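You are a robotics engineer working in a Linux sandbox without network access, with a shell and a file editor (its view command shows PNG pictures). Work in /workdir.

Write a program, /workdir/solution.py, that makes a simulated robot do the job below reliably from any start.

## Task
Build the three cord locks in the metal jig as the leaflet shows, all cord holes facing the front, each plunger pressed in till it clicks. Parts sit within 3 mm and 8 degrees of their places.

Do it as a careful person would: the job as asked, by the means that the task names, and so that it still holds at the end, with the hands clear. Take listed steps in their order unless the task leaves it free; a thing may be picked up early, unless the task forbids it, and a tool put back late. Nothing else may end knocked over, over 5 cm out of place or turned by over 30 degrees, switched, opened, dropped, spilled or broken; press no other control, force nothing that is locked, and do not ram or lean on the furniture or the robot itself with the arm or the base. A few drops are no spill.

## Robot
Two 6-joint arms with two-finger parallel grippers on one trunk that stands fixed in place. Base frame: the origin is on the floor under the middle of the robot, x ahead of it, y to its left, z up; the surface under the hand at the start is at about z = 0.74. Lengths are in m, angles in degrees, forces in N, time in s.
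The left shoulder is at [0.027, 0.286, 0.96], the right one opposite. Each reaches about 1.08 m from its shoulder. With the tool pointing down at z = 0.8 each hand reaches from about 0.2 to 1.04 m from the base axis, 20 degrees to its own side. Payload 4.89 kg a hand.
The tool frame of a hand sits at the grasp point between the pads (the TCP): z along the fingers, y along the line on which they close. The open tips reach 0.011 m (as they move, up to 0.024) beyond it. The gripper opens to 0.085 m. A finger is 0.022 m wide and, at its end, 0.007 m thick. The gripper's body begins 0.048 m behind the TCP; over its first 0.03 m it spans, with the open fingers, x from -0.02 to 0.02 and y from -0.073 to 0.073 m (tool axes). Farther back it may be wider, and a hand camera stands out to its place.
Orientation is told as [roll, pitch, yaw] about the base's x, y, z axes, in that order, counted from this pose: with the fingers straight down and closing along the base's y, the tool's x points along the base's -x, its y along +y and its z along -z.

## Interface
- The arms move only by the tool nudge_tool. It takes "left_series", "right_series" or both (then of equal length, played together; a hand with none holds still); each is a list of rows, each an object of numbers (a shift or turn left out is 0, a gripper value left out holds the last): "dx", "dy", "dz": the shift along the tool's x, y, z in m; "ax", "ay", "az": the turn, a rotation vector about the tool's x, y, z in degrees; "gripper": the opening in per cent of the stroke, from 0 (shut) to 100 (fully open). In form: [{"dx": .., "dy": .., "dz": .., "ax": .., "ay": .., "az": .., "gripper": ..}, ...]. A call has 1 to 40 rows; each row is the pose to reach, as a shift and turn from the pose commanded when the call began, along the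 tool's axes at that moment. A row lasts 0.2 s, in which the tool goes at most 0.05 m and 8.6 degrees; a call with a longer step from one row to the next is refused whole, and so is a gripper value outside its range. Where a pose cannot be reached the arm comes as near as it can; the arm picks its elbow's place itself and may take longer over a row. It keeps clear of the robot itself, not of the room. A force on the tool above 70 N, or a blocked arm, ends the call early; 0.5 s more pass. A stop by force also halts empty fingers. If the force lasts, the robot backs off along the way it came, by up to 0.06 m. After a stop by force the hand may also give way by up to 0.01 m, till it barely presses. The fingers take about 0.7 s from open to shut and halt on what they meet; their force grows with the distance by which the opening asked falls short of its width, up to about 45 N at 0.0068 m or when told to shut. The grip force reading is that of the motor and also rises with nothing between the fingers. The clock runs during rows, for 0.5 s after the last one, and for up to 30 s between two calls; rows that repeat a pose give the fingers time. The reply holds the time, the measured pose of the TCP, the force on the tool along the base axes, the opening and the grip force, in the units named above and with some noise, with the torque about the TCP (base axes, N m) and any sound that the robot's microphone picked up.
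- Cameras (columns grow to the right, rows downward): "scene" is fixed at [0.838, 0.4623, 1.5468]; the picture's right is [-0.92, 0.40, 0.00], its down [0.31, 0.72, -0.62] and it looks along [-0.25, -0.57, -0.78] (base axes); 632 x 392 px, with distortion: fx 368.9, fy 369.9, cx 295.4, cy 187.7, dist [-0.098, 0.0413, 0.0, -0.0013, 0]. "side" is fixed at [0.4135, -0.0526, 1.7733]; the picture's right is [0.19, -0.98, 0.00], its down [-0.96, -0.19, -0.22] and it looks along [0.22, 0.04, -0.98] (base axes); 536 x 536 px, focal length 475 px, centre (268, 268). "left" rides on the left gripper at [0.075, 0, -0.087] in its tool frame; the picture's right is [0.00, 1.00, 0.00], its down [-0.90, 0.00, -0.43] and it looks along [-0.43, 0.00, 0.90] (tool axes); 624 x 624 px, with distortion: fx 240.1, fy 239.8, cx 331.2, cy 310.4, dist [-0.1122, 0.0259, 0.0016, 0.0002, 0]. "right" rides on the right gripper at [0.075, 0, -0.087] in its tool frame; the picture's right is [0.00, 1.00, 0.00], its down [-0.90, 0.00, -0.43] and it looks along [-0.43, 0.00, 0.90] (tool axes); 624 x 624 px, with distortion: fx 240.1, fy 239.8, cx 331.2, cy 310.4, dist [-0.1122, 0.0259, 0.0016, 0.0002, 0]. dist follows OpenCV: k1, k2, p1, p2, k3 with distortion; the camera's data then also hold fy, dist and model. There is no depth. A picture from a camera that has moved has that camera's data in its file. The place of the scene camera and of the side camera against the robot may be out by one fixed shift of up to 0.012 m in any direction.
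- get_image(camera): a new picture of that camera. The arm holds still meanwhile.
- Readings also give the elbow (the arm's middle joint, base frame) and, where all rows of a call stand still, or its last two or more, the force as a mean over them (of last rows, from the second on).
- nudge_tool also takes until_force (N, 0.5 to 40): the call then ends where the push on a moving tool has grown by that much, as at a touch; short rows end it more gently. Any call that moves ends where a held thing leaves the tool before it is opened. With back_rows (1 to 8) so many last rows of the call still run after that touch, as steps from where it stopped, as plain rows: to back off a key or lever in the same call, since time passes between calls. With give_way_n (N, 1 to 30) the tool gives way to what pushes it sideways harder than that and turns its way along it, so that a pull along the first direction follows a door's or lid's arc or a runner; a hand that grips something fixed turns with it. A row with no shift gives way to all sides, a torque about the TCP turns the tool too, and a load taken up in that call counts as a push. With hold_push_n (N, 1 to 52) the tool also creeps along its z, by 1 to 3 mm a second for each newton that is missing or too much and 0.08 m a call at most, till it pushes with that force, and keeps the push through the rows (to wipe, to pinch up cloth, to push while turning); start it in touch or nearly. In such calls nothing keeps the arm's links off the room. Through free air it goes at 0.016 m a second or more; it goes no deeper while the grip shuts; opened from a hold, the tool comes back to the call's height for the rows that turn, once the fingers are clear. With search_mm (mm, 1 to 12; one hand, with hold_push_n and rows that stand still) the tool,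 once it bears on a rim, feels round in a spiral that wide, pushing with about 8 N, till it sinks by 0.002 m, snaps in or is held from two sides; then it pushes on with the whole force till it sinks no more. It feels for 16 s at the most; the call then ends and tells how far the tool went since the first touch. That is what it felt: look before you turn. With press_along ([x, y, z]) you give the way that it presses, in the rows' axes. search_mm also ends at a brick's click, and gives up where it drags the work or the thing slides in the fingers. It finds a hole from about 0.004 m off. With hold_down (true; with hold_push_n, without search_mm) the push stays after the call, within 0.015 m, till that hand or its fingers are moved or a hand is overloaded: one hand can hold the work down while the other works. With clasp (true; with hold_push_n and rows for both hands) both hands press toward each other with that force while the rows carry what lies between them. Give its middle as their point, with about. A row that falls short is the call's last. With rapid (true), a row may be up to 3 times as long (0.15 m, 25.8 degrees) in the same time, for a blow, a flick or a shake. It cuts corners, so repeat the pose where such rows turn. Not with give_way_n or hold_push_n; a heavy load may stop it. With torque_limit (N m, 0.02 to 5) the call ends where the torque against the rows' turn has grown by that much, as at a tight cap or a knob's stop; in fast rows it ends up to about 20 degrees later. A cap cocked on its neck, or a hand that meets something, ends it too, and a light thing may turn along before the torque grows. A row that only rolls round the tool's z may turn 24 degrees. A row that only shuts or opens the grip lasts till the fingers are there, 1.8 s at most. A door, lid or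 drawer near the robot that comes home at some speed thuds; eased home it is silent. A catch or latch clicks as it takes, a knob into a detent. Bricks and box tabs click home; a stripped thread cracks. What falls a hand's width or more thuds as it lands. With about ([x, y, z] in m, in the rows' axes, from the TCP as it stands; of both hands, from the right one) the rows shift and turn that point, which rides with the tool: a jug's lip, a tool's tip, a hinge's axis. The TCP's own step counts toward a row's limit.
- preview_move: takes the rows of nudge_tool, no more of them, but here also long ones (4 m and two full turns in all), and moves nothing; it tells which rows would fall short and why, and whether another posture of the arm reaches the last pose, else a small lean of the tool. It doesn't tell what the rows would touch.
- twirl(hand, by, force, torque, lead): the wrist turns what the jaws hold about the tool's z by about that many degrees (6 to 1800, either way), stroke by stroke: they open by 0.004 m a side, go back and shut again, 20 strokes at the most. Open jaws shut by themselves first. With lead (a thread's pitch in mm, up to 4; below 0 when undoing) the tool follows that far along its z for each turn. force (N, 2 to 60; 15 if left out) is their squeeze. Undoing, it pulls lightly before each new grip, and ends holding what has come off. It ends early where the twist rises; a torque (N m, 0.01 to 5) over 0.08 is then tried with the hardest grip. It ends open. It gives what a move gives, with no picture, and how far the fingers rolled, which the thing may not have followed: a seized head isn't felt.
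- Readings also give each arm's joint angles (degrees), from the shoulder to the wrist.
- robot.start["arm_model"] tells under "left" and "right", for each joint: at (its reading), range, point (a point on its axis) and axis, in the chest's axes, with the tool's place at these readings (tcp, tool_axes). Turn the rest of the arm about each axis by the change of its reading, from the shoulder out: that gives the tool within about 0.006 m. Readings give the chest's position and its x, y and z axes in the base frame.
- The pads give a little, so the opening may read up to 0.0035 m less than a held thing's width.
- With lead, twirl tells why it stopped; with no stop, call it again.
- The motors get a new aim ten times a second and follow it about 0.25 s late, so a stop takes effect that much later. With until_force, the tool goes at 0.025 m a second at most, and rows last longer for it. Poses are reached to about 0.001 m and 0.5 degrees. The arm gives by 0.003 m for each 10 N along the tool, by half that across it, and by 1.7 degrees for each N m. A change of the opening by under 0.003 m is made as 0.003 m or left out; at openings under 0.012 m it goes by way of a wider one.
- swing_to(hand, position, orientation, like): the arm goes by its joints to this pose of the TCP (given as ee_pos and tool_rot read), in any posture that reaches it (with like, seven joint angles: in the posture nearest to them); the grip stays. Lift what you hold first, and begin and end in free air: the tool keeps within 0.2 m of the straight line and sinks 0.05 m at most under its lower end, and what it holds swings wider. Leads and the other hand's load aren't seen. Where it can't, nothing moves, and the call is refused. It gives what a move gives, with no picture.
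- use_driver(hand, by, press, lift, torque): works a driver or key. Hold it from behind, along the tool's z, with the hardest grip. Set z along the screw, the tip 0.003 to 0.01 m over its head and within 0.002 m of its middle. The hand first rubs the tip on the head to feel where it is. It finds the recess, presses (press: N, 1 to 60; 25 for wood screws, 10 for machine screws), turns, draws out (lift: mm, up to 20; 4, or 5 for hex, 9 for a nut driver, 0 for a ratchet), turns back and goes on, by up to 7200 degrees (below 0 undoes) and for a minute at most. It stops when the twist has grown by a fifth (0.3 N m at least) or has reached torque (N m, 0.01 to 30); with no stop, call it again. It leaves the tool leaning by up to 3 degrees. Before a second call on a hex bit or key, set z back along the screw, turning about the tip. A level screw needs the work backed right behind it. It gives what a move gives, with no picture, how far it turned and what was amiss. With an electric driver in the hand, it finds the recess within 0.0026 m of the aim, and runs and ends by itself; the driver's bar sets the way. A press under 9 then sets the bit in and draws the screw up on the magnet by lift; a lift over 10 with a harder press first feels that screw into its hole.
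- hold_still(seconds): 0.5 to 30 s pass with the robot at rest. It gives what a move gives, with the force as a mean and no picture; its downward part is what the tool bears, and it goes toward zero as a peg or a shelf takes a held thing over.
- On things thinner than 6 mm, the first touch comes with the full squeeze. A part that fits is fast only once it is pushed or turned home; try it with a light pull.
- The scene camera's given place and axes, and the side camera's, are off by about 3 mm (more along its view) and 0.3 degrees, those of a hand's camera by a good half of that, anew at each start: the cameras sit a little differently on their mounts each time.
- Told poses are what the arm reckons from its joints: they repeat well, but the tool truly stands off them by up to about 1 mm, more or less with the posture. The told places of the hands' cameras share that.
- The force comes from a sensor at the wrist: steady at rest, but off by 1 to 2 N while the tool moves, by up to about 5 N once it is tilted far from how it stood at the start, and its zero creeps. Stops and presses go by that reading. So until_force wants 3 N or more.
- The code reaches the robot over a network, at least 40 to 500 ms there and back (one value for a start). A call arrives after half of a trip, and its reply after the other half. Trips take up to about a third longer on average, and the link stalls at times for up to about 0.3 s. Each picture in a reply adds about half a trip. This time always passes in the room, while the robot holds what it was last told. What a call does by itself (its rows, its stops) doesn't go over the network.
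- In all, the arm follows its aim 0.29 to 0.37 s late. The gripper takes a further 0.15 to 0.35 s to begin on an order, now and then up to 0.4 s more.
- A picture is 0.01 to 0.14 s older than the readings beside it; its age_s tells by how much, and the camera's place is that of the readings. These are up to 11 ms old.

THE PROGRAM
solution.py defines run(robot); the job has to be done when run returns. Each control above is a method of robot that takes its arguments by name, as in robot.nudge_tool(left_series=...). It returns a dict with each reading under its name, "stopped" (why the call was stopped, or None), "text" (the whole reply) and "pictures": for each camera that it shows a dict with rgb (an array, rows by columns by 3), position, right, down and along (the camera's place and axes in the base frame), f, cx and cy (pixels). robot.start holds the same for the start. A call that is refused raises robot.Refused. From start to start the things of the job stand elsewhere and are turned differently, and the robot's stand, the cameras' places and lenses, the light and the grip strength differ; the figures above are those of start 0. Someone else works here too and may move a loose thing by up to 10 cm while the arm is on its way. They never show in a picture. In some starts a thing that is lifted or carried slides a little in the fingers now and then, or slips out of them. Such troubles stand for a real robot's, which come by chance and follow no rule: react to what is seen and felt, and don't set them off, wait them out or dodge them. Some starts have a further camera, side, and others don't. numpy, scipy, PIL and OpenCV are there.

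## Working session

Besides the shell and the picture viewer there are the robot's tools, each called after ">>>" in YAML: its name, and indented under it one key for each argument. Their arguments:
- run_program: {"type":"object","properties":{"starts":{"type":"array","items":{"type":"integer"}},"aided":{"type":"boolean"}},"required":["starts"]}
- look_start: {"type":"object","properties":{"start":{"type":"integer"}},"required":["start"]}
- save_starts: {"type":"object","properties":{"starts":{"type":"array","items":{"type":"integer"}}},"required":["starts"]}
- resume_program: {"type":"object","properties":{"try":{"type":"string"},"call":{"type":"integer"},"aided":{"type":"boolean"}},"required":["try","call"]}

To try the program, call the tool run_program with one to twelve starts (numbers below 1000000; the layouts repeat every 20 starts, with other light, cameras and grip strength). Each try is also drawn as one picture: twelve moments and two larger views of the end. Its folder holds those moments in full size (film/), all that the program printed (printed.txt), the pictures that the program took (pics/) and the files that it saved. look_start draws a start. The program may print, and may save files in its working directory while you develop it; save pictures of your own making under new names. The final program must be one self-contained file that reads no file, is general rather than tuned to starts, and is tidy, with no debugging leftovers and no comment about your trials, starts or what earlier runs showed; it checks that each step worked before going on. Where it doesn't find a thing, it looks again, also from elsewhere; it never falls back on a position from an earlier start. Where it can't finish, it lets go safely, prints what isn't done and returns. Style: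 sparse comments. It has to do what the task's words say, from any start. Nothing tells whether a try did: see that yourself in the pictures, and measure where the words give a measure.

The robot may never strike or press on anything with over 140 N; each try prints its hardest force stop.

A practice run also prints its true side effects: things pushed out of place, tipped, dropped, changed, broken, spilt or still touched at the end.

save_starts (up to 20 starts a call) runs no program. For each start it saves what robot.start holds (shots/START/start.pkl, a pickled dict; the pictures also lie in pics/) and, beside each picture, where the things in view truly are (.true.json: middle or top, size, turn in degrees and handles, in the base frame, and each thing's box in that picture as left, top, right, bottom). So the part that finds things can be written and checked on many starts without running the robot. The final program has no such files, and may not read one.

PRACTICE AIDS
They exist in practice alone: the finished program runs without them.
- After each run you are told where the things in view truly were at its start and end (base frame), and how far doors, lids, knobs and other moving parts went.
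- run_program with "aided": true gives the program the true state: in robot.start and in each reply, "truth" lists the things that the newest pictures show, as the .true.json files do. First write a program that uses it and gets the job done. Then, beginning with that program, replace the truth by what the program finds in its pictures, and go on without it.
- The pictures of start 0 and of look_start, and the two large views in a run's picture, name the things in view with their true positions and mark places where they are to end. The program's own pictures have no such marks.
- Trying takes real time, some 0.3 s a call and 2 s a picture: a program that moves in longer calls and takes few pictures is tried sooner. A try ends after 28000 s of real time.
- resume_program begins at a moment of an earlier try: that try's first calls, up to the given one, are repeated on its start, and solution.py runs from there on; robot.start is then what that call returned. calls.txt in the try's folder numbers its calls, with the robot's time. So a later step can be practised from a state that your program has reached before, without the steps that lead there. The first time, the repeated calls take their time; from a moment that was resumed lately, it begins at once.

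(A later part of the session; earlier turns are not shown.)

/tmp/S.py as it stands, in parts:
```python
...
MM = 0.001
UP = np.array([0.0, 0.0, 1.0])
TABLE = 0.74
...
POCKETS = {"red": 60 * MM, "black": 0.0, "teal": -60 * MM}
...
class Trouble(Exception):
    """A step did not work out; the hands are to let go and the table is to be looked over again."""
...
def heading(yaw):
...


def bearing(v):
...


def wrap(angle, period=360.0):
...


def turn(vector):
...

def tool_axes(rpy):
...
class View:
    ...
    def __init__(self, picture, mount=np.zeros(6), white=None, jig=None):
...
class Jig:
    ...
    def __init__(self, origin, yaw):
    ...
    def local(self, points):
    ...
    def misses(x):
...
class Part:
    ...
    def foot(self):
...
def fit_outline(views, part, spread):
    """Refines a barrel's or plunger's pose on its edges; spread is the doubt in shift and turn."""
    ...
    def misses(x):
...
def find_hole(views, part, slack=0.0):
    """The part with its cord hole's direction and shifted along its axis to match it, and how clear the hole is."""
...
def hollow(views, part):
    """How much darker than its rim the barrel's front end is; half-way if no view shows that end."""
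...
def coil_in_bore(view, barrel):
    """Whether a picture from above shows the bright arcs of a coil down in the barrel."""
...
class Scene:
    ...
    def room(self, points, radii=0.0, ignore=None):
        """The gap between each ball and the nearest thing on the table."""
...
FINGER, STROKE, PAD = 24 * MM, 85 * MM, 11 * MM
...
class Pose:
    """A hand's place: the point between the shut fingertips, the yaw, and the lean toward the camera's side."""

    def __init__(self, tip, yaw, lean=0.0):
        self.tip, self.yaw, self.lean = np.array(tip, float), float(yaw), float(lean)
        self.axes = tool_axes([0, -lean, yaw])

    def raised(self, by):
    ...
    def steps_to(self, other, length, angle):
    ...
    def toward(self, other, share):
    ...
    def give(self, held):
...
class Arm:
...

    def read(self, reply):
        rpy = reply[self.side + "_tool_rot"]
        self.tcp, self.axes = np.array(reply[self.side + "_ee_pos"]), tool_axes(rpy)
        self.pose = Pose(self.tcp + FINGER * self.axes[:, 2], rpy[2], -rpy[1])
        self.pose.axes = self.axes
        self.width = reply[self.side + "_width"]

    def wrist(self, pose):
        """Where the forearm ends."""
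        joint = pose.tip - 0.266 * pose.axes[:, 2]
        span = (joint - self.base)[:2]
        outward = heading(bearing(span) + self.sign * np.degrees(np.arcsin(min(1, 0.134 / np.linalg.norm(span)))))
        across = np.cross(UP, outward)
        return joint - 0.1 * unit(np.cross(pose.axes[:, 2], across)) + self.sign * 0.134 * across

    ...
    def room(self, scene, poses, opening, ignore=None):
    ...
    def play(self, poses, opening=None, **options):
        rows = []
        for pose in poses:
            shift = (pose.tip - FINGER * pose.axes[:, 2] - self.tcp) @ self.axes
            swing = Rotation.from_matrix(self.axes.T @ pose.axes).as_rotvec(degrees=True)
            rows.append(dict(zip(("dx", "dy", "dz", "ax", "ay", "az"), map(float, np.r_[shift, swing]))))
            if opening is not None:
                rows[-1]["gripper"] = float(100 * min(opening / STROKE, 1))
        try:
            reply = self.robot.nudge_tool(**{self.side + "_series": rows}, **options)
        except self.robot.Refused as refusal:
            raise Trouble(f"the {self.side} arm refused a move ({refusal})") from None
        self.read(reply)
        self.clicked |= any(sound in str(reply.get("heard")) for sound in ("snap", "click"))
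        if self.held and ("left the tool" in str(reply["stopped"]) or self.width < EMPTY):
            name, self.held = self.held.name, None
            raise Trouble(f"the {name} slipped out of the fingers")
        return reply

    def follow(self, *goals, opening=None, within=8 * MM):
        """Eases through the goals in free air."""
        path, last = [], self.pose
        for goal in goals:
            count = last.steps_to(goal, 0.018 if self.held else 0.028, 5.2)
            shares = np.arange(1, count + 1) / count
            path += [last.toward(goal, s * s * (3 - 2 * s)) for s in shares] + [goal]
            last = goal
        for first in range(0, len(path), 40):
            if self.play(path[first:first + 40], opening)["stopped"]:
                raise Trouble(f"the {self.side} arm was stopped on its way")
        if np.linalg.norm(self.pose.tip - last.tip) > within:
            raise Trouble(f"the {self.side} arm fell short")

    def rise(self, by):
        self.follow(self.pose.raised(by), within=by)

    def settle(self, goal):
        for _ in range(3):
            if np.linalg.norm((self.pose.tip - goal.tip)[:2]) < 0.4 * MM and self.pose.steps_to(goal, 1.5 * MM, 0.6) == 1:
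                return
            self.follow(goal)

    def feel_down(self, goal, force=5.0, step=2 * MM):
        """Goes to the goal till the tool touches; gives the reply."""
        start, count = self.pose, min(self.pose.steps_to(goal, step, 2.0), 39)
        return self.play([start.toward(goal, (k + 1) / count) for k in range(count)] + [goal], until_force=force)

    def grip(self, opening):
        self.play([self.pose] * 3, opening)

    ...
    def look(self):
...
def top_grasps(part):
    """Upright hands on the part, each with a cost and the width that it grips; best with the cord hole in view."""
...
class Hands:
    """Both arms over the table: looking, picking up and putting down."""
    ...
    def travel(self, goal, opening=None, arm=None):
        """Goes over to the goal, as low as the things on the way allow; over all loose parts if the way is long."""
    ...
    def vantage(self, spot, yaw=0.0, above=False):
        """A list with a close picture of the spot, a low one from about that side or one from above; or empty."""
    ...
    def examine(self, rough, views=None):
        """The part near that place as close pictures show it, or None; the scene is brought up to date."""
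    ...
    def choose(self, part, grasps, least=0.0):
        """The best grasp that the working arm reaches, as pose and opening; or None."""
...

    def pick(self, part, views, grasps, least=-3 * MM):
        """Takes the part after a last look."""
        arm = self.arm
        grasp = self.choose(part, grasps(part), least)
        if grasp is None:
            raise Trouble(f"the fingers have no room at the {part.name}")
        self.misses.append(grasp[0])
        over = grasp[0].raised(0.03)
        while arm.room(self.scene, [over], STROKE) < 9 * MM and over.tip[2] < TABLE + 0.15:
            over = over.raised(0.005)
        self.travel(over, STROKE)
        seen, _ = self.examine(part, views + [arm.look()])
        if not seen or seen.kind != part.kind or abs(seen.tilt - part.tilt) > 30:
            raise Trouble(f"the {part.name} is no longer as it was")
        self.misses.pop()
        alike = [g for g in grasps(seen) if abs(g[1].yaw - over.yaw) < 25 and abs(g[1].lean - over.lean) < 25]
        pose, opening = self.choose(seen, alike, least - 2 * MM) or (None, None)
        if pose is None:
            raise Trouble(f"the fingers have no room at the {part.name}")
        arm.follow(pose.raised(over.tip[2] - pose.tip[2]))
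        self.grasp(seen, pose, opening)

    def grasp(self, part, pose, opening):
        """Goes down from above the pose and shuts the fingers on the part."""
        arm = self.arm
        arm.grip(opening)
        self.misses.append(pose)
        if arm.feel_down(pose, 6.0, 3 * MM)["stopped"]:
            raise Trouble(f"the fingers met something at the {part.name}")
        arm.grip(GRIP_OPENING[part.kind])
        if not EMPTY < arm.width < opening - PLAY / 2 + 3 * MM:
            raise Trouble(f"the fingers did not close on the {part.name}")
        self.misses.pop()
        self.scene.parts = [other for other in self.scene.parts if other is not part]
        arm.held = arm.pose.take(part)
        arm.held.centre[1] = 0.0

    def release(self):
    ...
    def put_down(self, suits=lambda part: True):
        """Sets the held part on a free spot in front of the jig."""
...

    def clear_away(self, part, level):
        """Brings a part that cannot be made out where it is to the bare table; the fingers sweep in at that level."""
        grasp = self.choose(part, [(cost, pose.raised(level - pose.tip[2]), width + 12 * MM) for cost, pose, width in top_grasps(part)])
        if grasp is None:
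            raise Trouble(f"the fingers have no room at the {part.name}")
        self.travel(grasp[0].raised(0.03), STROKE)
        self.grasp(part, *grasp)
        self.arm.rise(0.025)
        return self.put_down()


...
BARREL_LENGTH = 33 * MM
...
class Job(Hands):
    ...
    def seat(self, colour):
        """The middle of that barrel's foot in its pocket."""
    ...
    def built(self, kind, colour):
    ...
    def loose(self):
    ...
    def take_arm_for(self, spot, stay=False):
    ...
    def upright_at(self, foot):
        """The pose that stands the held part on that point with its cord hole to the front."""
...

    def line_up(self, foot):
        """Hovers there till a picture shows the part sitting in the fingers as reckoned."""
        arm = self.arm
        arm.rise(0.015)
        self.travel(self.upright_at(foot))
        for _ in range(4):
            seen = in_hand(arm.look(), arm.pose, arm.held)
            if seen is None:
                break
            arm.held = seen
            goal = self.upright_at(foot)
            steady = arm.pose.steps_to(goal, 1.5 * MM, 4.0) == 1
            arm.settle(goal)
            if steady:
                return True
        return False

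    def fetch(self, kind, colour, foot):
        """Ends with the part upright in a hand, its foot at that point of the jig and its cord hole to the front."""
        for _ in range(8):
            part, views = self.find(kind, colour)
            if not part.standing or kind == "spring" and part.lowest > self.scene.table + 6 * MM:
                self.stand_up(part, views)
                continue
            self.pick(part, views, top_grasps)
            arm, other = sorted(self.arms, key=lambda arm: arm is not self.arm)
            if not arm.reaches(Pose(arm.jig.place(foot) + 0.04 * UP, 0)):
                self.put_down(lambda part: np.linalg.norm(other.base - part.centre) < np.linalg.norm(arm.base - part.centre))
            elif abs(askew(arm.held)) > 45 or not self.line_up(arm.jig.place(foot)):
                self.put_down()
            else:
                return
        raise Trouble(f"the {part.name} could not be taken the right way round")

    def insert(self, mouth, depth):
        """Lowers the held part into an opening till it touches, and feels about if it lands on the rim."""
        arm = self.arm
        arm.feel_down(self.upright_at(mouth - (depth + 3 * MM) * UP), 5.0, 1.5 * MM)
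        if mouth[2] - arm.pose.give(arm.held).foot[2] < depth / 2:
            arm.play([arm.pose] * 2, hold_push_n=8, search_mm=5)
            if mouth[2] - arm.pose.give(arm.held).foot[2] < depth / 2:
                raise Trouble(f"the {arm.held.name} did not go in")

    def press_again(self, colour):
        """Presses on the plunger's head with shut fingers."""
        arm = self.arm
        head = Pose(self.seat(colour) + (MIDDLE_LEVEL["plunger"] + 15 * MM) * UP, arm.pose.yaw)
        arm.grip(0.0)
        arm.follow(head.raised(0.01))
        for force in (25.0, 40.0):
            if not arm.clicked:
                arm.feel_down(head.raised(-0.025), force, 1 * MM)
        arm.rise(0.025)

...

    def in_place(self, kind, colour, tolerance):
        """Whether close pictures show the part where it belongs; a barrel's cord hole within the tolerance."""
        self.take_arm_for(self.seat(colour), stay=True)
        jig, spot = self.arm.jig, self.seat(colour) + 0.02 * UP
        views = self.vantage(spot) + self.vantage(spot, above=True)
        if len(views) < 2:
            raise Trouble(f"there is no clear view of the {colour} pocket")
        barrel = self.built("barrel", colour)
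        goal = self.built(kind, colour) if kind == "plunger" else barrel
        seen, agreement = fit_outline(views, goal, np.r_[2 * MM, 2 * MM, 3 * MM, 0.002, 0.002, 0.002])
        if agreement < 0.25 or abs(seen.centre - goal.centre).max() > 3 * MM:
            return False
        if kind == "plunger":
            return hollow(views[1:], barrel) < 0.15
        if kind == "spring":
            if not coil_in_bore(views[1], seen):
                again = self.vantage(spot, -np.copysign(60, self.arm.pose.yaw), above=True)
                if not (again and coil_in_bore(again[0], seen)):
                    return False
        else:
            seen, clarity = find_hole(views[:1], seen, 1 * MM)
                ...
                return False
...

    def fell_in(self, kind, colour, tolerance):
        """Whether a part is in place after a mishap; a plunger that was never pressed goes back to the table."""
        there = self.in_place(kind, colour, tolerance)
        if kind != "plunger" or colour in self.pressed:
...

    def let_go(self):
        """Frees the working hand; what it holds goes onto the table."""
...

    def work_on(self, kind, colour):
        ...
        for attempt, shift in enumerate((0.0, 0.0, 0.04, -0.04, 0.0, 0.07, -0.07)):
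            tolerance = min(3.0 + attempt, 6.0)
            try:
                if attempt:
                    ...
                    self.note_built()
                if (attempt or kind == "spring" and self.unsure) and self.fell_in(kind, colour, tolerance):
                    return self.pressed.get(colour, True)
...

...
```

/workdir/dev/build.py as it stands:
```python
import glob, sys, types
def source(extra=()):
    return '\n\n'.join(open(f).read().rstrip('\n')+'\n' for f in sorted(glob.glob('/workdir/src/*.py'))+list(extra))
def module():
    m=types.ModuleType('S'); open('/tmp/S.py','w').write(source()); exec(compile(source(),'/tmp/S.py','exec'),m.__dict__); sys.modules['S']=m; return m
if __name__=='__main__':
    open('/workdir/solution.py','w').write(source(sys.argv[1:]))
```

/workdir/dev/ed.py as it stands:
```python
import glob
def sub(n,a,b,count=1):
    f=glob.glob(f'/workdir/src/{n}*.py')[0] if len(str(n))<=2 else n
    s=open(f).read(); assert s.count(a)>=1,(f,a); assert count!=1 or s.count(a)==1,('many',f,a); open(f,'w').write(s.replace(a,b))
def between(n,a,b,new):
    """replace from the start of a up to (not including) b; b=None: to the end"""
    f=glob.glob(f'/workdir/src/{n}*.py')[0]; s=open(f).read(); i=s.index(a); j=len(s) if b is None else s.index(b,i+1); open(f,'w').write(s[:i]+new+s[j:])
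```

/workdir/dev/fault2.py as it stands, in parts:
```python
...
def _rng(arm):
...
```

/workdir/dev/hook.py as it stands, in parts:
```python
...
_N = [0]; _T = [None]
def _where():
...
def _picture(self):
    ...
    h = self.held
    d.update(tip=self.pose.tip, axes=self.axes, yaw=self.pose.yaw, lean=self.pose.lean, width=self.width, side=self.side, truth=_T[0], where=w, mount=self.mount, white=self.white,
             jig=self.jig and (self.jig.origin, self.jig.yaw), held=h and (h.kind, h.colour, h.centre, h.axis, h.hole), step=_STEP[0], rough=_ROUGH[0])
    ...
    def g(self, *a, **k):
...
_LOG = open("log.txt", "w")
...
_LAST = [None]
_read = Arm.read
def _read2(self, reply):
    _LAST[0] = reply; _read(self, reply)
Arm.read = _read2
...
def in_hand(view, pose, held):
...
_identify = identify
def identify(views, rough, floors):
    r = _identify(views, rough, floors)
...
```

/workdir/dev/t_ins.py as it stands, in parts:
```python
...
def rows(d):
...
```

View /workdir/v/show.png

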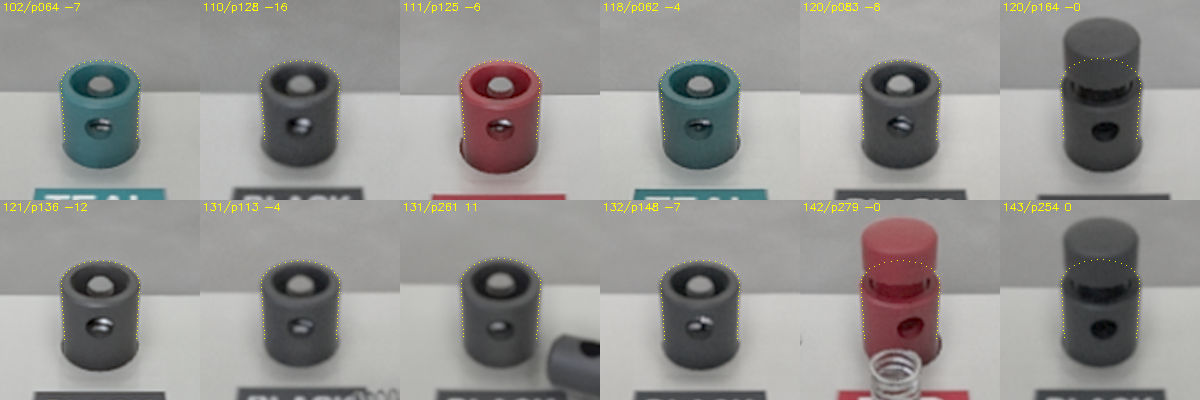

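```bash
cd /workdir; export OMP_NUM_THREADS=1 OPENBLAS_NUM_THREADS=1; python - <<'E'
import sys; sys.path.insert(0,'dev')
from ed import *
between(60,"    def read(self","    def wrist",'''    def read(self, reply, asked=None):
        """Takes in the readings, and reckons the commanded pose, round which they scatter."""
        rpy = reply[self.side + "_tool_rot"]
        axes = tool_axes(rpy)
        self.pose = self.aim = Pose(reply[self.side + "_ee_pos"] + FINGER * axes[:, 2], rpy[2], -rpy[1], axes)
        if asked and not reply["stopped"] and asked.steps_to(self.pose, 2 * MM, 1.5) == 1:
            self.aim = asked.toward(self.pose, 0.3)
            self.aim.axes = asked.axes @ turn(0.3 * Rotation.from_matrix(asked.axes.T @ axes).as_rotvec())
        self.width = reply[self.side + "_width"]

''')
sub(60,'''    def __init__(self, tip, yaw, lean=0.0):
        self.tip, self.yaw, self.lean = np.array(tip, float), float(yaw), float(lean)
        self.axes = tool_axes([0, -lean, yaw])
''','''    def __init__(self, tip, yaw, lean=0.0, axes=None):
        self.tip, self.yaw, self.lean = np.array(tip, float), float(yaw), float(lean)
        self.axes = tool_axes([0, -lean, yaw]) if axes is None else axes

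    @property
    def tcp(self):
        return self.tip - FINGER * self.axes[:, 2]
''')
sub(60,'''            shift = (pose.tip - FINGER * pose.axes[:, 2] - self.tcp) @ self.axes
            swing = Rotation.from_matrix(self.axes.T @ pose.axes).as_rotvec(degrees=True)''','''            shift = (pose.tcp - self.aim.tcp) @ self.aim.axes
            swing = Rotation.from_matrix(self.aim.axes.T @ pose.axes).as_rotvec(degrees=True)''')
sub(60,"        self.read(reply)\n","        self.read(reply, poses[-1])\n")
sub(60,"path, last = [], self.pose","path, last = [], self.aim")
sub(60,"self.follow(self.pose.raised(by), within=by)","self.follow(self.aim.raised(by), within=by)")
between(60,"    def settle(","    def feel_down","")
sub(60,"start, count = self.pose, min(self.pose.steps_to(goal, step, 2.0), 39)","start, count = self.aim, min(self.aim.steps_to(goal, step, 2.0), 39)")
sub(60,"self.play([self.pose] * 3, opening)","self.play([self.aim] * 3, opening)")

between(70,"    def pick(self","    def grasp(",'''    def approach(self, part, grasps, least=-3 * MM):
        """Brings the open hand over the best grasp, and gives that."""
        grasp = self.choose(part, grasps, least)
        if grasp is None:
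            raise Trouble(f"the fingers have no room at the {part.name}")
        over = grasp[0].raised(0.03)
        while self.arm.room(self.scene, [over], STROKE) < 9 * MM and over.tip[2] < TABLE + 0.15:
            over = over.raised(0.005)
        self.misses.append(grasp[0])
        self.travel(over, STROKE)
        return grasp

    def pick(self, part, views, grasps, least=-3 * MM):
        """Takes the part after a last look."""
        arm = self.arm
        planned, _ = self.approach(part, grasps(part), least)
        seen, _ = self.examine(part, views + [arm.look()])
        if not seen or seen.kind != part.kind or abs(seen.tilt - part.tilt) > 30:
            raise Trouble(f"the {part.name} is no longer as it was")
        self.misses.pop()
        alike = [g for g in grasps(seen) if abs(g[1].yaw - planned.yaw) < 25 and abs(g[1].lean - planned.lean) < 25]
        pose, opening = self.choose(seen, alike, least - 2 * MM) or (None, None)
        if pose is None:
            raise Trouble(f"the fingers have no room at the {part.name}")
        self.misses.append(pose)
        arm.follow(pose.raised(arm.aim.tip[2] - pose.tip[2]))
        self.grasp(seen, pose, opening)

''')
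sub(70,'''        arm.grip(opening)
        self.misses.append(pose)
''','''        arm.grip(opening)
''')
between(70,"    def clear_away(",None,'''    def clear_away(self, part, level):
        """Brings a part that cannot be made out where it is to the bare table; wide fingers sweep in at that level."""
        grasps = [(cost, pose.raised(level - pose.tip[2]), width + 12 * MM) for cost, pose, width in top_grasps(part)]
        self.grasp(part, *self.approach(part, grasps, 0.0))
        self.arm.rise(0.025)
        return self.put_down()
''')

between(80,"    def line_up(","    def fetch(",'''    def line_up(self, foot):
        """Hovers there till a picture shows the part sitting in the fingers as reckoned."""
        arm = self.arm
        arm.rise(0.015)
        self.travel(self.upright_at(foot))
        for _ in range(4):
            seen = in_hand(arm.look(), arm.pose, arm.held)
            if seen is None:
                break
            arm.held = seen
            if arm.aim.steps_to(self.upright_at(foot), 1.5 * MM, 4.0) == 1:
                return True
            arm.follow(self.upright_at(foot))
        return False

''')
between(80,"    def insert(","    def press_again",'''    def insert(self, mouth, depth):
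        """Lowers the held part into an opening till it touches; where it lands on the rim, it lifts and tries nearby."""
        arm = self.arm
        for spot in [mouth] * 2 + [mouth + 1.8 * MM * heading(yaw) for yaw in (0, 180, 60, 240, 120, 300)]:
            arm.follow(self.upright_at(spot + 5 * MM * UP))
            arm.feel_down(self.upright_at(spot - (depth + 3 * MM) * UP), 5.0, 1.5 * MM)
            if mouth[2] - arm.pose.give(arm.held).foot[2] > depth / 2:
                return
            arm.rise(6 * MM)
        raise Trouble(f"the {arm.held.name} did not go in")

''')
between(80,"    def in_place(","    def let_go",'''    def inspect(self, kind, colour):
        """The barrel in that pocket, if close pictures show it and this part of its lock in their places."""
        self.take_arm_for(self.seat(colour), stay=True)
        spot = self.seat(colour) + 0.02 * UP
        views = self.vantage(spot) + self.vantage(spot, above=True)
        if len(views) < 2:
            raise Trouble(f"there is no clear view of the {colour} pocket")
        barrel = confirm(views, self.built("barrel", colour), 0.05 * MM if kind == "plunger" else 3 * MM)
        if barrel is None:
            return None
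        pocket = np.array([0, POCKETS[colour]])
        self.seats[colour][:2] = pocket + np.clip(self.arm.jig.local(barrel.centre)[:2] - pocket, -1 * MM, 1 * MM)
        if kind == "spring":
            if not coil_in_bore(views[1], barrel):
                views[1:] = self.vantage(spot, -np.copysign(60, self.arm.pose.yaw), above=True)
            return barrel if any(coil_in_bore(view, barrel) for view in views[1:]) else None
        if kind == "plunger":
            there = confirm(views, self.built(kind, colour), 3 * MM) and hollow(views[1:], barrel) < 0.15
        else:
            there = hollow(views, barrel) > 0.25
        barrel, clarity = find_hole(views[:1], barrel, 1 * MM)
        return barrel if there and clarity > 1.4 else None

    def in_place(self, kind, colour):
        """Whether that part is where it belongs; a barrel that sits askew is turned to the front, with what is in it."""
        for tolerance in (3.5, 4.0, 5.0, 6.0):
            barrel = self.inspect(kind, colour)
            if barrel is None:
                break
            if kind == "spring" or abs(wrap(bearing(barrel.hole) - self.arm.jig.yaw, 180)) < tolerance:
                return True
            self.grasp(barrel, *self.approach(barrel, top_grasps(barrel)))
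            self.arm.follow(self.upright_at(barrel.foot + 1.5 * MM * UP))
            self.arm.feel_down(self.upright_at(barrel.foot - 2 * MM * UP), 4.0, 1 * MM)
            self.release()
        return False

    def fell_in(self, kind, colour):
        """Whether a part is in place after a mishap; a plunger that was never pressed goes back to the table."""
        if kind != "plunger" or colour in self.pressed:
            return self.in_place(kind, colour)
        if self.inspect(kind, colour) or all(part.colour != colour for part in self.loose()):
            self.clear_away(self.built(kind, colour), self.seat(colour)[2] + BARREL_LENGTH + 2.5 * MM)
        return False

''')
sub(80,"            tolerance = min(3.0 + attempt, 6.0)\n","")
sub(80,"self.fell_in(kind, colour, tolerance)","self.fell_in(kind, colour)")
sub(80,"self.in_place(kind, colour, tolerance)","self.in_place(kind, colour)")
sub(45,'''def identify(''','''def confirm(views, goal, doubt):
    """The upright part as its edges show it, if that is at the goal; doubt is for its height."""
    part, agreement = fit_outline(views, goal, np.r_[2 * MM, 2 * MM, doubt, [0.002] * 3])
    return part if agreement > 0.25 and abs(part.centre - goal.centre).max() < 3 * MM else None


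def identify(''')
sub('/workdir/dev/hook.py',"axes=self.axes,","axes=self.pose.axes,")
sub('/workdir/dev/hook.py',"""def _read2(self, reply):
    _LAST[0] = reply; _read(self, reply)""","""def _read2(self, reply, asked=None):
    _LAST[0] = reply; _read(self, reply, asked)""")
E
cat >> dev/hook.py <<'E'
_inspect_ = Job.inspect
def _inspect2(self, kind, colour):
    r = _inspect_(self, kind, colour)
    _LOG.write("INSPECT p%d %s %s -> %s\n" % (_N[0], colour, kind, r and (np.round(self.arm.jig.local(r.centre) * 1e3, 1), r.hole is not None and round(wrap(bearing(r.hole) - self.arm.jig.yaw, 180), 1))))
    return r
Job.inspect = _inspect2
E
cat >> dev/fault2.py <<'E'
_insert = Job.insert
def _insert2(self, mouth, depth):
    a = self.arm; g = _rng(a)
    if a.held.kind != "spring" and g.random() < 0.5:
        off = heading(g.uniform(0, 360)) * g.uniform(1.5, 3.0) * MM
        print("FAULT offset", a.held.name, np.round(off * 1e3, 1), "p%d" % _N[0])
        mouth = mouth + off
    elif a.held.kind == "barrel":
        by = g.choice([-1, 1]) * g.uniform(5, 25)
        print("FAULT twist", a.held.name, round(by), "p%d" % _N[0])
        a.held.hole = turn(np.radians(by) * UP) @ a.held.hole
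    return _insert(self, mouth, depth)
Job.insert = _insert2
_release = Hands.release; _TW = []
def _release2(self):
    a = self.arm
    if a.held.kind == "plunger" and a.held.colour == "black" and _where()[0] == "install":
        by = _rng(a).choice([-1, 1]) * _rng(a).uniform(10, 25)
        print("FAULT twist", a.held.name, round(by), "p%d" % _N[0])
        a.follow(Pose(a.aim.tip + 1.5 * MM * UP, a.aim.yaw + by))
    return _release(self)
Hands.release = _release2
E
grep -n "self.tcp\|self.axes\|arm.axes\|settle" src/6*.py src/7*.py src/8*.py | cut -c1-140; python dev/build.py dev/hook.py dev/fault2.py; python -c "import solution"
```

```text
src/60_arm.py:13:        self.axes = tool_axes([0, -lean, yaw]) if axes is None else axes
src/60_arm.py:17:        return self.tip - FINGER * self.axes[:, 2]
src/60_arm.py:31:        return part.moved(self.axes.T, -self.tip @ self.axes)
src/60_arm.py:34:        return held.moved(self.axes, self.tip)
src/60_arm.py:38:        return Pose(target - self.axes @ point, self.yaw, self.lean)
```

>>> run_program:
  starts: [144,145,146,147]
  aided: true

```text
start 144: the program ran to its end; ended at 1366 s after 615 calls; force stops 0; side effects: none; picture: runs/018_start144/film.png
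truly, at the start (base frame, m): red cord lock barrel middle [0.626, 0.151, 0.756], turned 34.0 degrees; cord lock spring middle [0.595, -0.137, 0.747], turned 37.0 degrees; black cord lock barrel middle [0.704, 0.32, 0.756], turned 109.0 degrees; cord lock spring middle [0.575, 0.081, 0.747], turned -29.0 degrees; teal cord lock barrel middle [0.801, 0.321, 0.756], turned -174.0 degrees; cord lock spring middle [0.778, 0.022, 0.747], turned -68.0 degrees; red cord lock plunger middle [0.874, -0.14, 0.749], turned -47.0 degrees; black cord lock plunger middle [0.654, -0.147, 0.763], turned -93.0 degrees; teal cord lock plunger middle [0.713, -0.151, 0.763], turned -93.0 degrees; brass bag foot middle [0.66, -0.29, 0.754], turned -90.0 degrees; spring block middle [0.715, -0.123, 0.746], turned -93.0 degrees; brass bag foot middle [0.73, -0.29, 0.754], turned -90.0 degrees; barrel block middle [0.72, 0.255, 0.746], turned -90.0 degrees; brass bag foot middle [0.66, -0.35, 0.754], turned -90.0 degrees; brass bag foot middle [0.73, -0.35, 0.754], turned -90.0 degrees
truly, at the end (base frame, m): red cord lock barrel middle [0.695, 0.13, 0.761], turned 90.0 degrees; cord lock spring middle [0.695, 0.07, 0.756], turned 62.0 degrees; black cord lock barrel middle [0.695, 0.071, 0.761], turned 91.0 degrees; teal cord lock barrel middle [0.695, 0.011, 0.761], turned -90.0 degrees; cord lock spring middle [0.696, 0.13, 0.756], turned -95.0 degrees; red cord lock plunger middle [0.695, 0.13, 0.778], turned 90.0 degrees; black cord lock plunger middle [0.695, 0.071, 0.778], turned -88.0 degrees; teal cord lock plunger middle [0.695, 0.011, 0.778], turned -89.0 degrees; brass bag foot middle [0.66, -0.35, 0.754], turned -90.0 degrees; brass bag foot middle [0.66, -0.29, 0.754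], turned -90.0 degrees; brass bag foot middle [0.73, -0.35, 0.754], turned -90.0 degrees; red bottom panel middle [0.76, -0.52, 0.755], turned -90.0 degrees; brass bag foot middle [0.73, -0.29, 0.754], turned -90.0 degrees; barrel block middle [0.72, 0.255, 0.746], turned -90.0 degrees; panel rest middle [0.805, -0.52, 0.747], turned -90.0 degrees
FAULT offset red barrel [-0.5 -1.8  0. ] p29
FAULT twist black barrel -20 p36
FAULT twist teal barrel -5 p46
FAULT drop spring [-24.  52.  14.] p53
At the red lock's spring, the spring slipped out of the fingers; looking again.
FAULT drop spring [-24. -63.  16.] p91
At the teal lock's spring, the spring slipped out of the fingers; looking again.
FAULT drop red plunger [-4. 55. 50.] p122
At the red lock's plunger, the red plunger slipped out of the fingers; looking again.
FAULT twist black plunger -10 p157
FAULT drop teal plunger [  1. -61.  50.] p165
At the teal lock's plunger, the teal plunger slipped out of the fingers; looking again.
All three cord locks are built.

start 145: the program ran to its end; ended at 1052 s after 580 calls; force stops 0; side effects: none; picture: runs/018_start145/film.png
truly, at the start (base frame, m): red cord lock barrel middle [0.73, -0.12, 0.756], turned 16.0 degrees; cord lock spring middle [0.411, -0.033, 0.747], turned -14.0 degrees; black cord lock barrel middle [0.536, 0.03, 0.756], turned 42.0 degrees; cord lock spring middle [0.634, -0.075, 0.747], turned 172.0 degrees; teal cord lock barrel middle [0.517, -0.054, 0.756], turned -73.0 degrees; cord lock spring middle [0.679, 0.065, 0.747], turned -27.0 degrees; red cord lock plunger middle [0.729, -0.168, 0.749], turned -5.0 degrees; black cord lock plunger middle [0.525, -0.295, 0.763], turned -80.0 degrees; teal cord lock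 plunger middle [0.584, -0.285, 0.763], turned -80.0 degrees; barrel block middle [0.62, 0.155, 0.746], turned -90.0 degrees; spring block middle [0.579, -0.257, 0.746], turned -80.0 degrees; brass bag foot middle [0.56, -0.39, 0.754], turned -90.0 degrees; brass bag foot middle [0.63, -0.39, 0.754], turned -90.0 degrees; leaflet middle [0.88, -0.061, 0.873], turned -91.0 degrees; brass bag foot middle [0.56, -0.45, 0.754], turned -90.0 degrees; brass bag foot middle [0.63, -0.45, 0.754], turned -90.0 degrees
truly, at the end (base frame, m): red cord lock barrel middle [0.595, 0.03, 0.761], turned 90.0 degrees; cord lock spring middle [0.594, 0.03, 0.756], turned -16.0 degrees; black cord lock barrel middle [0.596, -0.029, 0.761], turned 90.0 degrees; cord lock spring middle [0.595, -0.089, 0.756], turned 161.0 degrees; teal cord lock barrel middle [0.595, -0.089, 0.761], turned -89.0 degrees; cord lock spring middle [0.596, -0.029, 0.756], turned -3.0 degrees; red cord lock plunger middle [0.595, 0.03, 0.778], turned -88.0 degrees; black cord lock plunger middle [0.596, -0.029, 0.778], turned -89.0 degrees; teal cord lock plunger middle [0.595, -0.089, 0.778], turned -89.0 degrees; brass bag foot middle [0.56, -0.45, 0.754], turned -90.0 degrees; brass bag foot middle [0.56, -0.39, 0.754], turned -90.0 degrees; brass bag foot middle [0.63, -0.45, 0.754], turned -90.0 degrees; brass bag foot middle [0.63, -0.39, 0.754], turned -90.0 degrees; spring block middle [0.579, -0.257, 0.746], turned -80.0 degrees; red bottom panel middle [0.66, -0.62, 0.755], turned -90.0 degrees; panel rest middle [0.705, -0.62, 0.747], turned -90.0 degrees
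FAULT offset red barrel [-1.9 -2.   0. ] p29
FAULT offset black barrel [ 1.6 -1.6  0. ] p36
FAULT offset teal barrel [ 1.  -1.1  0. ] p43
FAULT drop spring [-29.  62.  16.] p48
At the red lock's spring, the spring slipped out of the fingers; looking again.
FAULT drop spring [-23. -49.  10.] p86
At the teal lock's spring, the spring slipped out of the fingers; looking again.
FAULT drop red plunger [ 2. 59. 50.] p115
At the red lock's plunger, the red plunger slipped out of the fingers; looking again.
FAULT offset black plunger [-2.2  0.3  0. ] p141
FAULT twist black plunger 22 p141
FAULT drop teal plunger [ -4. -59.  49.] p149
At the teal lock's plunger, the teal plunger slipped out of the fingers; looking again.
FAULT offset teal plunger [0.5 2.1 0. ] p168
All three cord locks are built.

start 146: the program ran to its end; ended at 1378 s after 647 calls; force stops 0; side effects: none; picture: runs/018_start146/film.png
truly, at the start (base frame, m): red cord lock barrel middle [0.631, 0.067, 0.756], turned 97.0 degrees; cord lock spring middle [0.827, -0.001, 0.747], turned -93.0 degrees; black cord lock barrel middle [0.663, 0.013, 0.756], turned 169.0 degrees; cord lock spring middle [0.809, 0.057, 0.747], turned 104.0 degrees; teal cord lock barrel middle [0.85, 0.047, 0.756], turned 178.0 degrees; cord lock spring middle [0.653, -0.301, 0.747], turned -150.0 degrees; red cord lock plunger middle [0.792, -0.278, 0.749], turned -135.0 degrees; black cord lock plunger middle [0.698, -0.205, 0.763], turned -87.0 degrees; teal cord lock plunger middle [0.758, -0.202, 0.763], turned -87.0 degrees; brass bag foot middle [0.71, -0.34, 0.754], turned -90.0 degrees; brass bag foot middle [0.71, -0.4, 0.754], turned -90.0 degrees; brass bag foot middle [0.78, -0.34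, 0.754], turned -90.0 degrees; spring block middle [0.757, -0.174, 0.746], turned -87.0 degrees; brass bag foot middle [0.78, -0.4, 0.754], turned -90.0 degrees; barrel block middle [0.77, 0.205, 0.746], turned -90.0 degrees; red bottom panel middle [0.81, -0.57, 0.755], turned -90.0 degrees
truly, at the end (base frame, m): red cord lock barrel middle [0.747, 0.08, 0.761], turned 90.0 degrees; cord lock spring middle [0.746, -0.039, 0.756], turned -102.0 degrees; black cord lock barrel middle [0.747, 0.02, 0.761], turned 90.0 degrees; cord lock spring middle [0.747, 0.021, 0.756], turned 129.0 degrees; teal cord lock barrel middle [0.746, -0.039, 0.761], turned 90.0 degrees; red cord lock plunger middle [0.747, 0.08, 0.778], turned -90.0 degrees; black cord lock plunger middle [0.747, 0.02, 0.778], turned -88.0 degrees; teal cord lock plunger middle [0.746, -0.039, 0.778], turned -90.0 degrees; brass bag foot middle [0.71, -0.4, 0.754], turned -90.0 degrees; brass bag foot middle [0.71, -0.34, 0.754], turned -90.0 degrees; brass bag foot middle [0.78, -0.4, 0.754], turned -90.0 degrees; brass bag foot middle [0.78, -0.34, 0.754], turned -90.0 degrees
FAULT offset red barrel [-0.3 -2.6  0. ] p29
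FAULT offset black barrel [1.4 1.4 0. ] p36
FAULT twist teal barrel 14 p43
FAULT drop spring [-21.  42.  14.] p50
At the red lock's spring, the spring slipped out of the fingers; looking again.
FAULT drop spring [-25. -44.  12.] p94
At the teal lock's spring, the spring slipped out of the fingers; looking again.
FAULT drop red plunger [-2. 61. 50.] p129
At the red lock's plunger, the red plunger slipped out of the fingers; looking again.
FAULT twist black plunger -16 p159
FAULT drop teal plunger [  4. -60.  50.] p167
At the teal lock's plunger, the teal plunger slipped out of the fingers; looking again.
All three cord locks are built.

start 147: the program ran to its end; ended at 1323 s after 606 calls; force stops 0; side effects: none; picture: runs/018_start147/film.png
truly, at the start (base frame, m): red cord lock barrel middle [0.568, 0.347, 0.756], turned -138.0 degrees; cord lock spring middle [0.707, -0.008, 0.747], turned -114.0 degrees; black cord lock barrel middle [0.431, 0.139, 0.756], turned -173.0 degrees; cord lock spring middle [0.403, 0.06, 0.747], turned 170.0 degrees; teal cord lock barrel middle [0.492, 0.041, 0.756], turned -150.0 degrees; cord lock spring middle [0.526, -0.264, 0.747], turned 11.0 degrees; red cord lock plunger middle [0.681, -0.177, 0.763], turned -84.0 degrees; black cord lock plunger middle [0.562, -0.19, 0.763], turned -84.0 degrees; teal cord lock plunger middle [0.622, -0.184, 0.763], turned -84.0 degrees; barrel block middle [0.62, 0.255, 0.746], turned -90.0 degrees; brass bag foot middle [0.63, -0.29, 0.754], turned -90.0 degrees; brass bag foot middle [0.56, -0.29, 0.754], turned -90.0 degrees; brass bag foot middle [0.63, -0.35, 0.754], turned -90.0 degrees; brass bag foot middle [0.56, -0.35, 0.754], turned -90.0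 degrees; spring block middle [0.618, -0.156, 0.746], turned -84.0 degrees; red bottom panel middle [0.66, -0.52, 0.755], turned -90.0 degrees
truly, at the end (base frame, m): red cord lock barrel middle [0.597, 0.13, 0.761], turned -89.0 degrees; cord lock spring middle [0.596, 0.13, 0.756], turned -89.0 degrees; black cord lock barrel middle [0.596, 0.069, 0.761], turned -87.0 degrees; cord lock spring middle [0.597, 0.01, 0.756], turned 127.0 degrees; teal cord lock barrel middle [0.597, 0.01, 0.761], turned -90.0 degrees; cord lock spring middle [0.596, 0.069, 0.756], turned 4.0 degrees; red cord lock plunger middle [0.597, 0.13, 0.778], turned -88.0 degrees; black cord lock plunger middle [0.596, 0.069, 0.778], turned -86.0 degrees; teal cord lock plunger middle [0.597, 0.01, 0.778], turned -90.0 degrees; brass bag foot middle [0.56, -0.35, 0.754], turned -90.0 degrees; brass bag foot middle [0.56, -0.29, 0.754], turned -90.0 degrees; brass bag foot middle [0.63, -0.35, 0.754], turned -90.0 degrees; red bottom panel middle [0.66, -0.52, 0.755], turned -90.0 degrees; brass bag foot middle [0.63, -0.29, 0.754], turned -90.0 degrees; barrel block middle [0.62, 0.255, 0.746], turned -90.0 degrees; panel rest middle [0.705, -0.52, 0.747], turned -90.0 degrees
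FAULT twist red barrel -7 p29
FAULT twist black barrel 12 p38
FAULT twist teal barrel -9 p48
FAULT drop spring [-20.  54.  16.] p55
At the red lock's spring, the spring slipped out of the fingers; looking again.
FAULT drop spring [-24. -75.  14.] p91
At the teal lock's spring, the spring slipped out of the fingers; looking again.
FAULT drop red plunger [-4. 60. 51.] p118
At the red lock's plunger, the red plunger slipped out of the fingers; looking again.
FAULT offset red plunger [ 1.6 -0.4  0. ] p137
FAULT twist black plunger 15 p144
FAULT drop teal plunger [  0. -60.  50.] p152
At the teal lock's plunger, the teal plunger slipped out of the fingers; looking again.
At the teal lock's plunger, the teal plunger slipped out of the fingers; looking again.
FAULT offset teal plunger [ 2.2 -0.6  0. ] p189
All three cord locks are built.
```

```bash
cd /workdir; export OMP_NUM_THREADS=1 OPENBLAS_NUM_THREADS=1; python - <<'E'
import sys; sys.path.insert(0,'dev')
from t_ins import *
A=[]
for d in sorted(glob.glob('/workdir/runs/018*')):
    R=rows(d)
    for a,b,c in zip(R,R[1:],R[2:]):
        if a['side']==b['side']==c['side'] and all(x['where'].startswith('follow') and not x['rest'].strip() and abs(x['err']).max()<2.5 for x in (a,b,c)):
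            A.append(np.r_[a['err'],b['err'],c['err'],b['rows'],c['rows']])
    s=''
    for r in R:
        if r['where'].startswith('feel_down<insert'): s+=' %s%.0f(%.1f)'%(r['held'].split()[-1][0],r['err'][2],np.hypot(*r['err'][:2]))
    print(d[-3:],s)
A=np.array(A)
for name,m in (('short',(A[:,10]<=2)),('long',A[:,10]>6)):
    B=A[m]; print(name,len(B),'std',B[:,6:9].std(0),'lag1',np.array([np.corrcoef(B[:,3+k],B[:,6+k])[0,1] for k in range(3)]))
E
grep -h INSPECT runs/018_start14[47]/log.txt | grep -v spring | cut -c1-110; grep -A30 "INSPECT.*teal plunger" runs/018_start147/log.txt | head -24 | cut -c1-210
```

```text
144  b11(1.4) b15(1.1) b15(0.4) b15(0.4) b14(0.7) b15(0.2) b4(0.2) b2(0.1) b4(0.2) s3(0.8) s3(0.4) s3(0.5) p4(0.7) p5(0.3) p4(0.4)
145  b14(0.5) b15(0.6) b15(0.7) b15(0.9) b4(0.4) b13(1.0) b14(0.7) b14(0.2) b14(0.5) b14(1.1) b14(0.4) b3(0.2) b13(0.4) b10(0.8) b14(0.7) b3(0.9) s3(0.7) s2(0.6) s3(0.4) p4(0.4) p5(0.2) p4(1.0)
146  b14(0.4) b13(0.4) b13(0.4) b13(0.5) b2(0.6) b2(0.6) b2(0.7) s4(0.3) s3(0.6) s4(0.2) p4(0.4) p4(0.1) p4(0.2)
147  b4(0.1) b4(0.8) b3(0.4) s2(0.6) s3(0.7) s3(0.7) p5(0.4) p5(0.1) p17(0.8) p4(0.9)
short 96 std [0.29 0.29 0.29] lag1 [0.54 0.21 0.54]
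long 528 std [0.38 0.35 0.35] lag1 [0.09 0.09 0.06]
INSPECT p31 red barrel -> (array([-0.7, 59.4,  5.1]), np.float64(0.3))
INSPECT p38 black barrel -> (array([-0.2,  0.6,  5.8]), np.float64(-20.2))
INSPECT p40 black barrel -> (array([-0.1,  0.7,  5.9]), np.float64(-0.3))
INSPECT p48 teal barrel -> (array([  0.3, -59.9,   6.2]), np.float64(-5.0))
INSPECT p50 teal barrel -> (array([  0.3, -59.1,   6.1]), np.float64(0.4))
INSPECT p136 red plunger -> None
INSPECT p151 red plunger -> (array([-1.3, 59.7,  5.5]), np.float64(0.2))
INSPECT p159 black plunger -> (array([-0.4,  0.2,  4.5]), np.float64(-11.4))
INSPECT p161 black plunger -> (array([-0.8,  0.2,  5. ]), np.float64(-0.2))
INSPECT p179 teal plunger -> (array([ -0.2, -59.6,   5.5]), np.float64(0.3))
INSPECT p186 teal plunger -> (array([ -1. , -59.4,   5. ]), np.float64(0.4))
INSPECT p31 red barrel -> (array([-0.8, 59.9,  5.6]), np.float64(-8.9))
INSPECT p33 red barrel -> (array([-0.3, 60.3,  5.9]), np.float64(-0.4))
INSPECT p40 black barrel -> (array([-0.4, -0.3,  6.1]), np.float64(11.5))
INSPECT p42 black barrel -> (array([-0.9, -1. ,  6.2]), np.float64(0.4))
INSPECT p50 teal barrel -> (array([ -0.2, -59.4,   5.5]), np.float64(-9.2))
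INSPECT p52 teal barrel -> (array([ -0.1, -59.8,   6.1]), np.float64(-0.5))
INSPECT p132 red plunger -> (array([-0.4, 60.1,  5. ]), np.float64(1.2))
INSPECT p139 red plunger -> (array([ 0.1, 60.2,  5.5]), np.float64(1.1))
INSPECT p146 black plunger -> (array([-0.7, -1.4,  4.5]), np.float64(14.2))
INSPECT p148 black plunger -> (array([-0.4, -0.7,  4.5]), np.float64(2.2))
INSPECT p166 teal plunger -> (array([  0. , -60.1,   5.5]), np.float64(0.0))
INSPECT p184 teal plunger -> None
INSPECT p191 teal plunger -> (array([  0.8, -60. ,   5. ]), np.float64(0.2))
INSPECT p166 teal plunger -> (array([  0. , -60.1,   5.5]), np.float64(0.0))
1142.1 p166 l follow<travel<_travel2<approach rows4 held=None tip [596.   10.1 811.6] yaw 0.1 lean -0.1 err [-0.   0.3 -0. ] w 85.1 F [-0.1 -0.4 -0.1]   
1144.3 p166 l grip<grasp<clear_away<fell_in rows3 held=None tip [596.1  10.1 811.5] yaw 0.1 lean -0.1 err [ 0.1  0.2 -0.1] w 47.2 F [ 0.1 -0.1  0. ]   
1147.6 p166 l feel_down<grasp<clear_away<fell_in rows11 held=None tip [596.4  10.  782.3] yaw 0.1 lean -0.1 err [0.4 0.2 0.7] w 47.2 F [-0.3 -0.5  1.5] {'until_force': 6.0}  
1149.6 p166 l grip<grasp<clear_away<fell_in rows3 held=None tip [596.2  10.  781.8] yaw 0.1 lean 0.3 err [ 0.1  0.2 -0. ] w 19.5 F [-0.9 -1.5  1.9]   
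1151.2 p166 l follow<rise<clear_away<fell_in rows3 held=teal plunger tip [596.1  10.1 807. ] yaw 0.1 lean 0.2 err [-0.1  0.2  0.2] w 19.5 F [ 0.6 -0.7 -0.6]   
1152.6 p166 l follow<rise<put_down<clear_away rows2 held=teal plunger tip [596.3   9.1 821.6] yaw 0.1 lean 0.2 err [ 0.2 -0.9 -0.3] w 19.5 F [-0.4 -0.5 -0.7]   
1155.8 p166 l follow<travel<_travel2<put_down rows11 held=teal plunger tip [476.2  10.4 771.1] yaw 0.1 lean -0.3 err [-0.2  0.1  0.3] w 19.5 F [-0.8 -0.7 -0.1]   
1159.1 p166 l feel_down<put_down<clear_away<fell_in rows12 held=teal plunger tip [476.2  10.5 757.2] yaw 0.1 lean -0.3 err [-0.2  0.2  1.4] w 19.5 F [ 0.4 -0.9  0.8] {'until_force': 4.0} stopped in row 12 (left
1161.2 p166 l grip<release<_release2<put_down rows3 held=None tip [476.2  10.5 757.2] yaw 0.1 lean -0.3 err [0. 0. 0.] w 30.1 F [ 0.2 -0.9  0.4]   
1162.7 p166 l follow<rise<release<_release2 rows3 held=None tip [476.3  10.3 787. ] yaw 0.1 lean -0.3 err [ 0.1 -0.2 -0.2] w 30.1 F [-1.  -0.4 -0.5]   
1166.5 p166 l follow<travel<_travel2<vantage rows14 held=None tip [492.9  35.2 784.4] yaw 55.2 lean 35.0 err [-0.2  0.1 -0.1] w 84.8 F [-2.3 -2.3 -0.6]   
1170.5 p167 l follow<travel<_travel2<vantage rows12 held=None tip [506.2  10.9 784.2] yaw 0.1 lean 35.0 err [ 0.2  0.4 -0.3] w 84.8 F [-1.8  1.1 -2.5]   
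1174.5 p168 l follow<travel<_travel2<vantage rows12 held=None tip [493.1 -14.8 785. ] yaw -55.1 lean 35.1 err [ 0.  -0.7  0.4] w 84.8 F [ 1.   1.6 -3.6]   
IDENT p169 teal plunger -> ('teal plunger', array([476.4,  10.7, 755.4]), 0, -139)
1180.8 p169 l follow<travel<_travel2<approach rows21 held=None tip [475.9  11.1 790. ] yaw 41.1 lean 0.2 err [-0.5  0.3 -0.4] w 84.8 F [ 0.  -0.7  0.3]   
IDENT p170 teal plunger -> ('teal plunger', array([476.4,  10.8, 755.5]), 0, -139)
1183.3 p170 l follow<pick<fetch<install rows2 held=None tip [475.8  11.  790. ] yaw 41.6 lean -0.2 err [-0.6  0.3 -0.3] w 84.8 F [-0.4 -1.   0.6]   
1185.7 p170 l grip<grasp<pick<fetch rows3 held=None tip [475.9  11.  790. ] yaw 41.6 lean -0.2 err [-0.3  0.2 -0.2] w 35.2 F [ 0.  -0.6  0.3]   
1188.9 p170 l feel_down<grasp<pick<fetch rows11 held=None tip [476.7  10.  760.7] yaw 41.2 lean -0.0 err [ 0.3 -0.7  0.2] w 35.2 F [0.1 0.1 0.3] {'until_force': 6.0}  
1191.0 p170 l grip<grasp<pick<fetch rows3 held=None tip [476.8  10.  760.8] yaw 41.2 lean -0.0 err [ 0.3 -0.5  0.3] w 19.5 F [ 0.1 -0.3  0.9]   
1192.7 p170 l follow<rise<line_up<fetch rows2 held=teal plunger tip [476.6  10.2 775.5] yaw 41.2 lean -0.0 err [ 0.  -0.2 -0.1] w 0.0 F [ 0.7 -0.3 -0.1]  stopped in row 2 (left hand): the held thing left the to
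1194.7 p170 l grip<let_go<work_on<build rows3 held=None tip [476.5  10.2 775.4] yaw 41.2 lean -0.0 err [-0.1  0.  -0.1] w 9.9 F [ 0.4 -0.5 -0.2]   
1196.3 p170 l follow<rise<let_go<work_on rows3 held=None tip [476.5  10.3 805.9] yaw 41.2 lean -0.0 err [-0.1  0.1  0.4] w 9.9 F [-0.6 -0.5 -0.3]   
```

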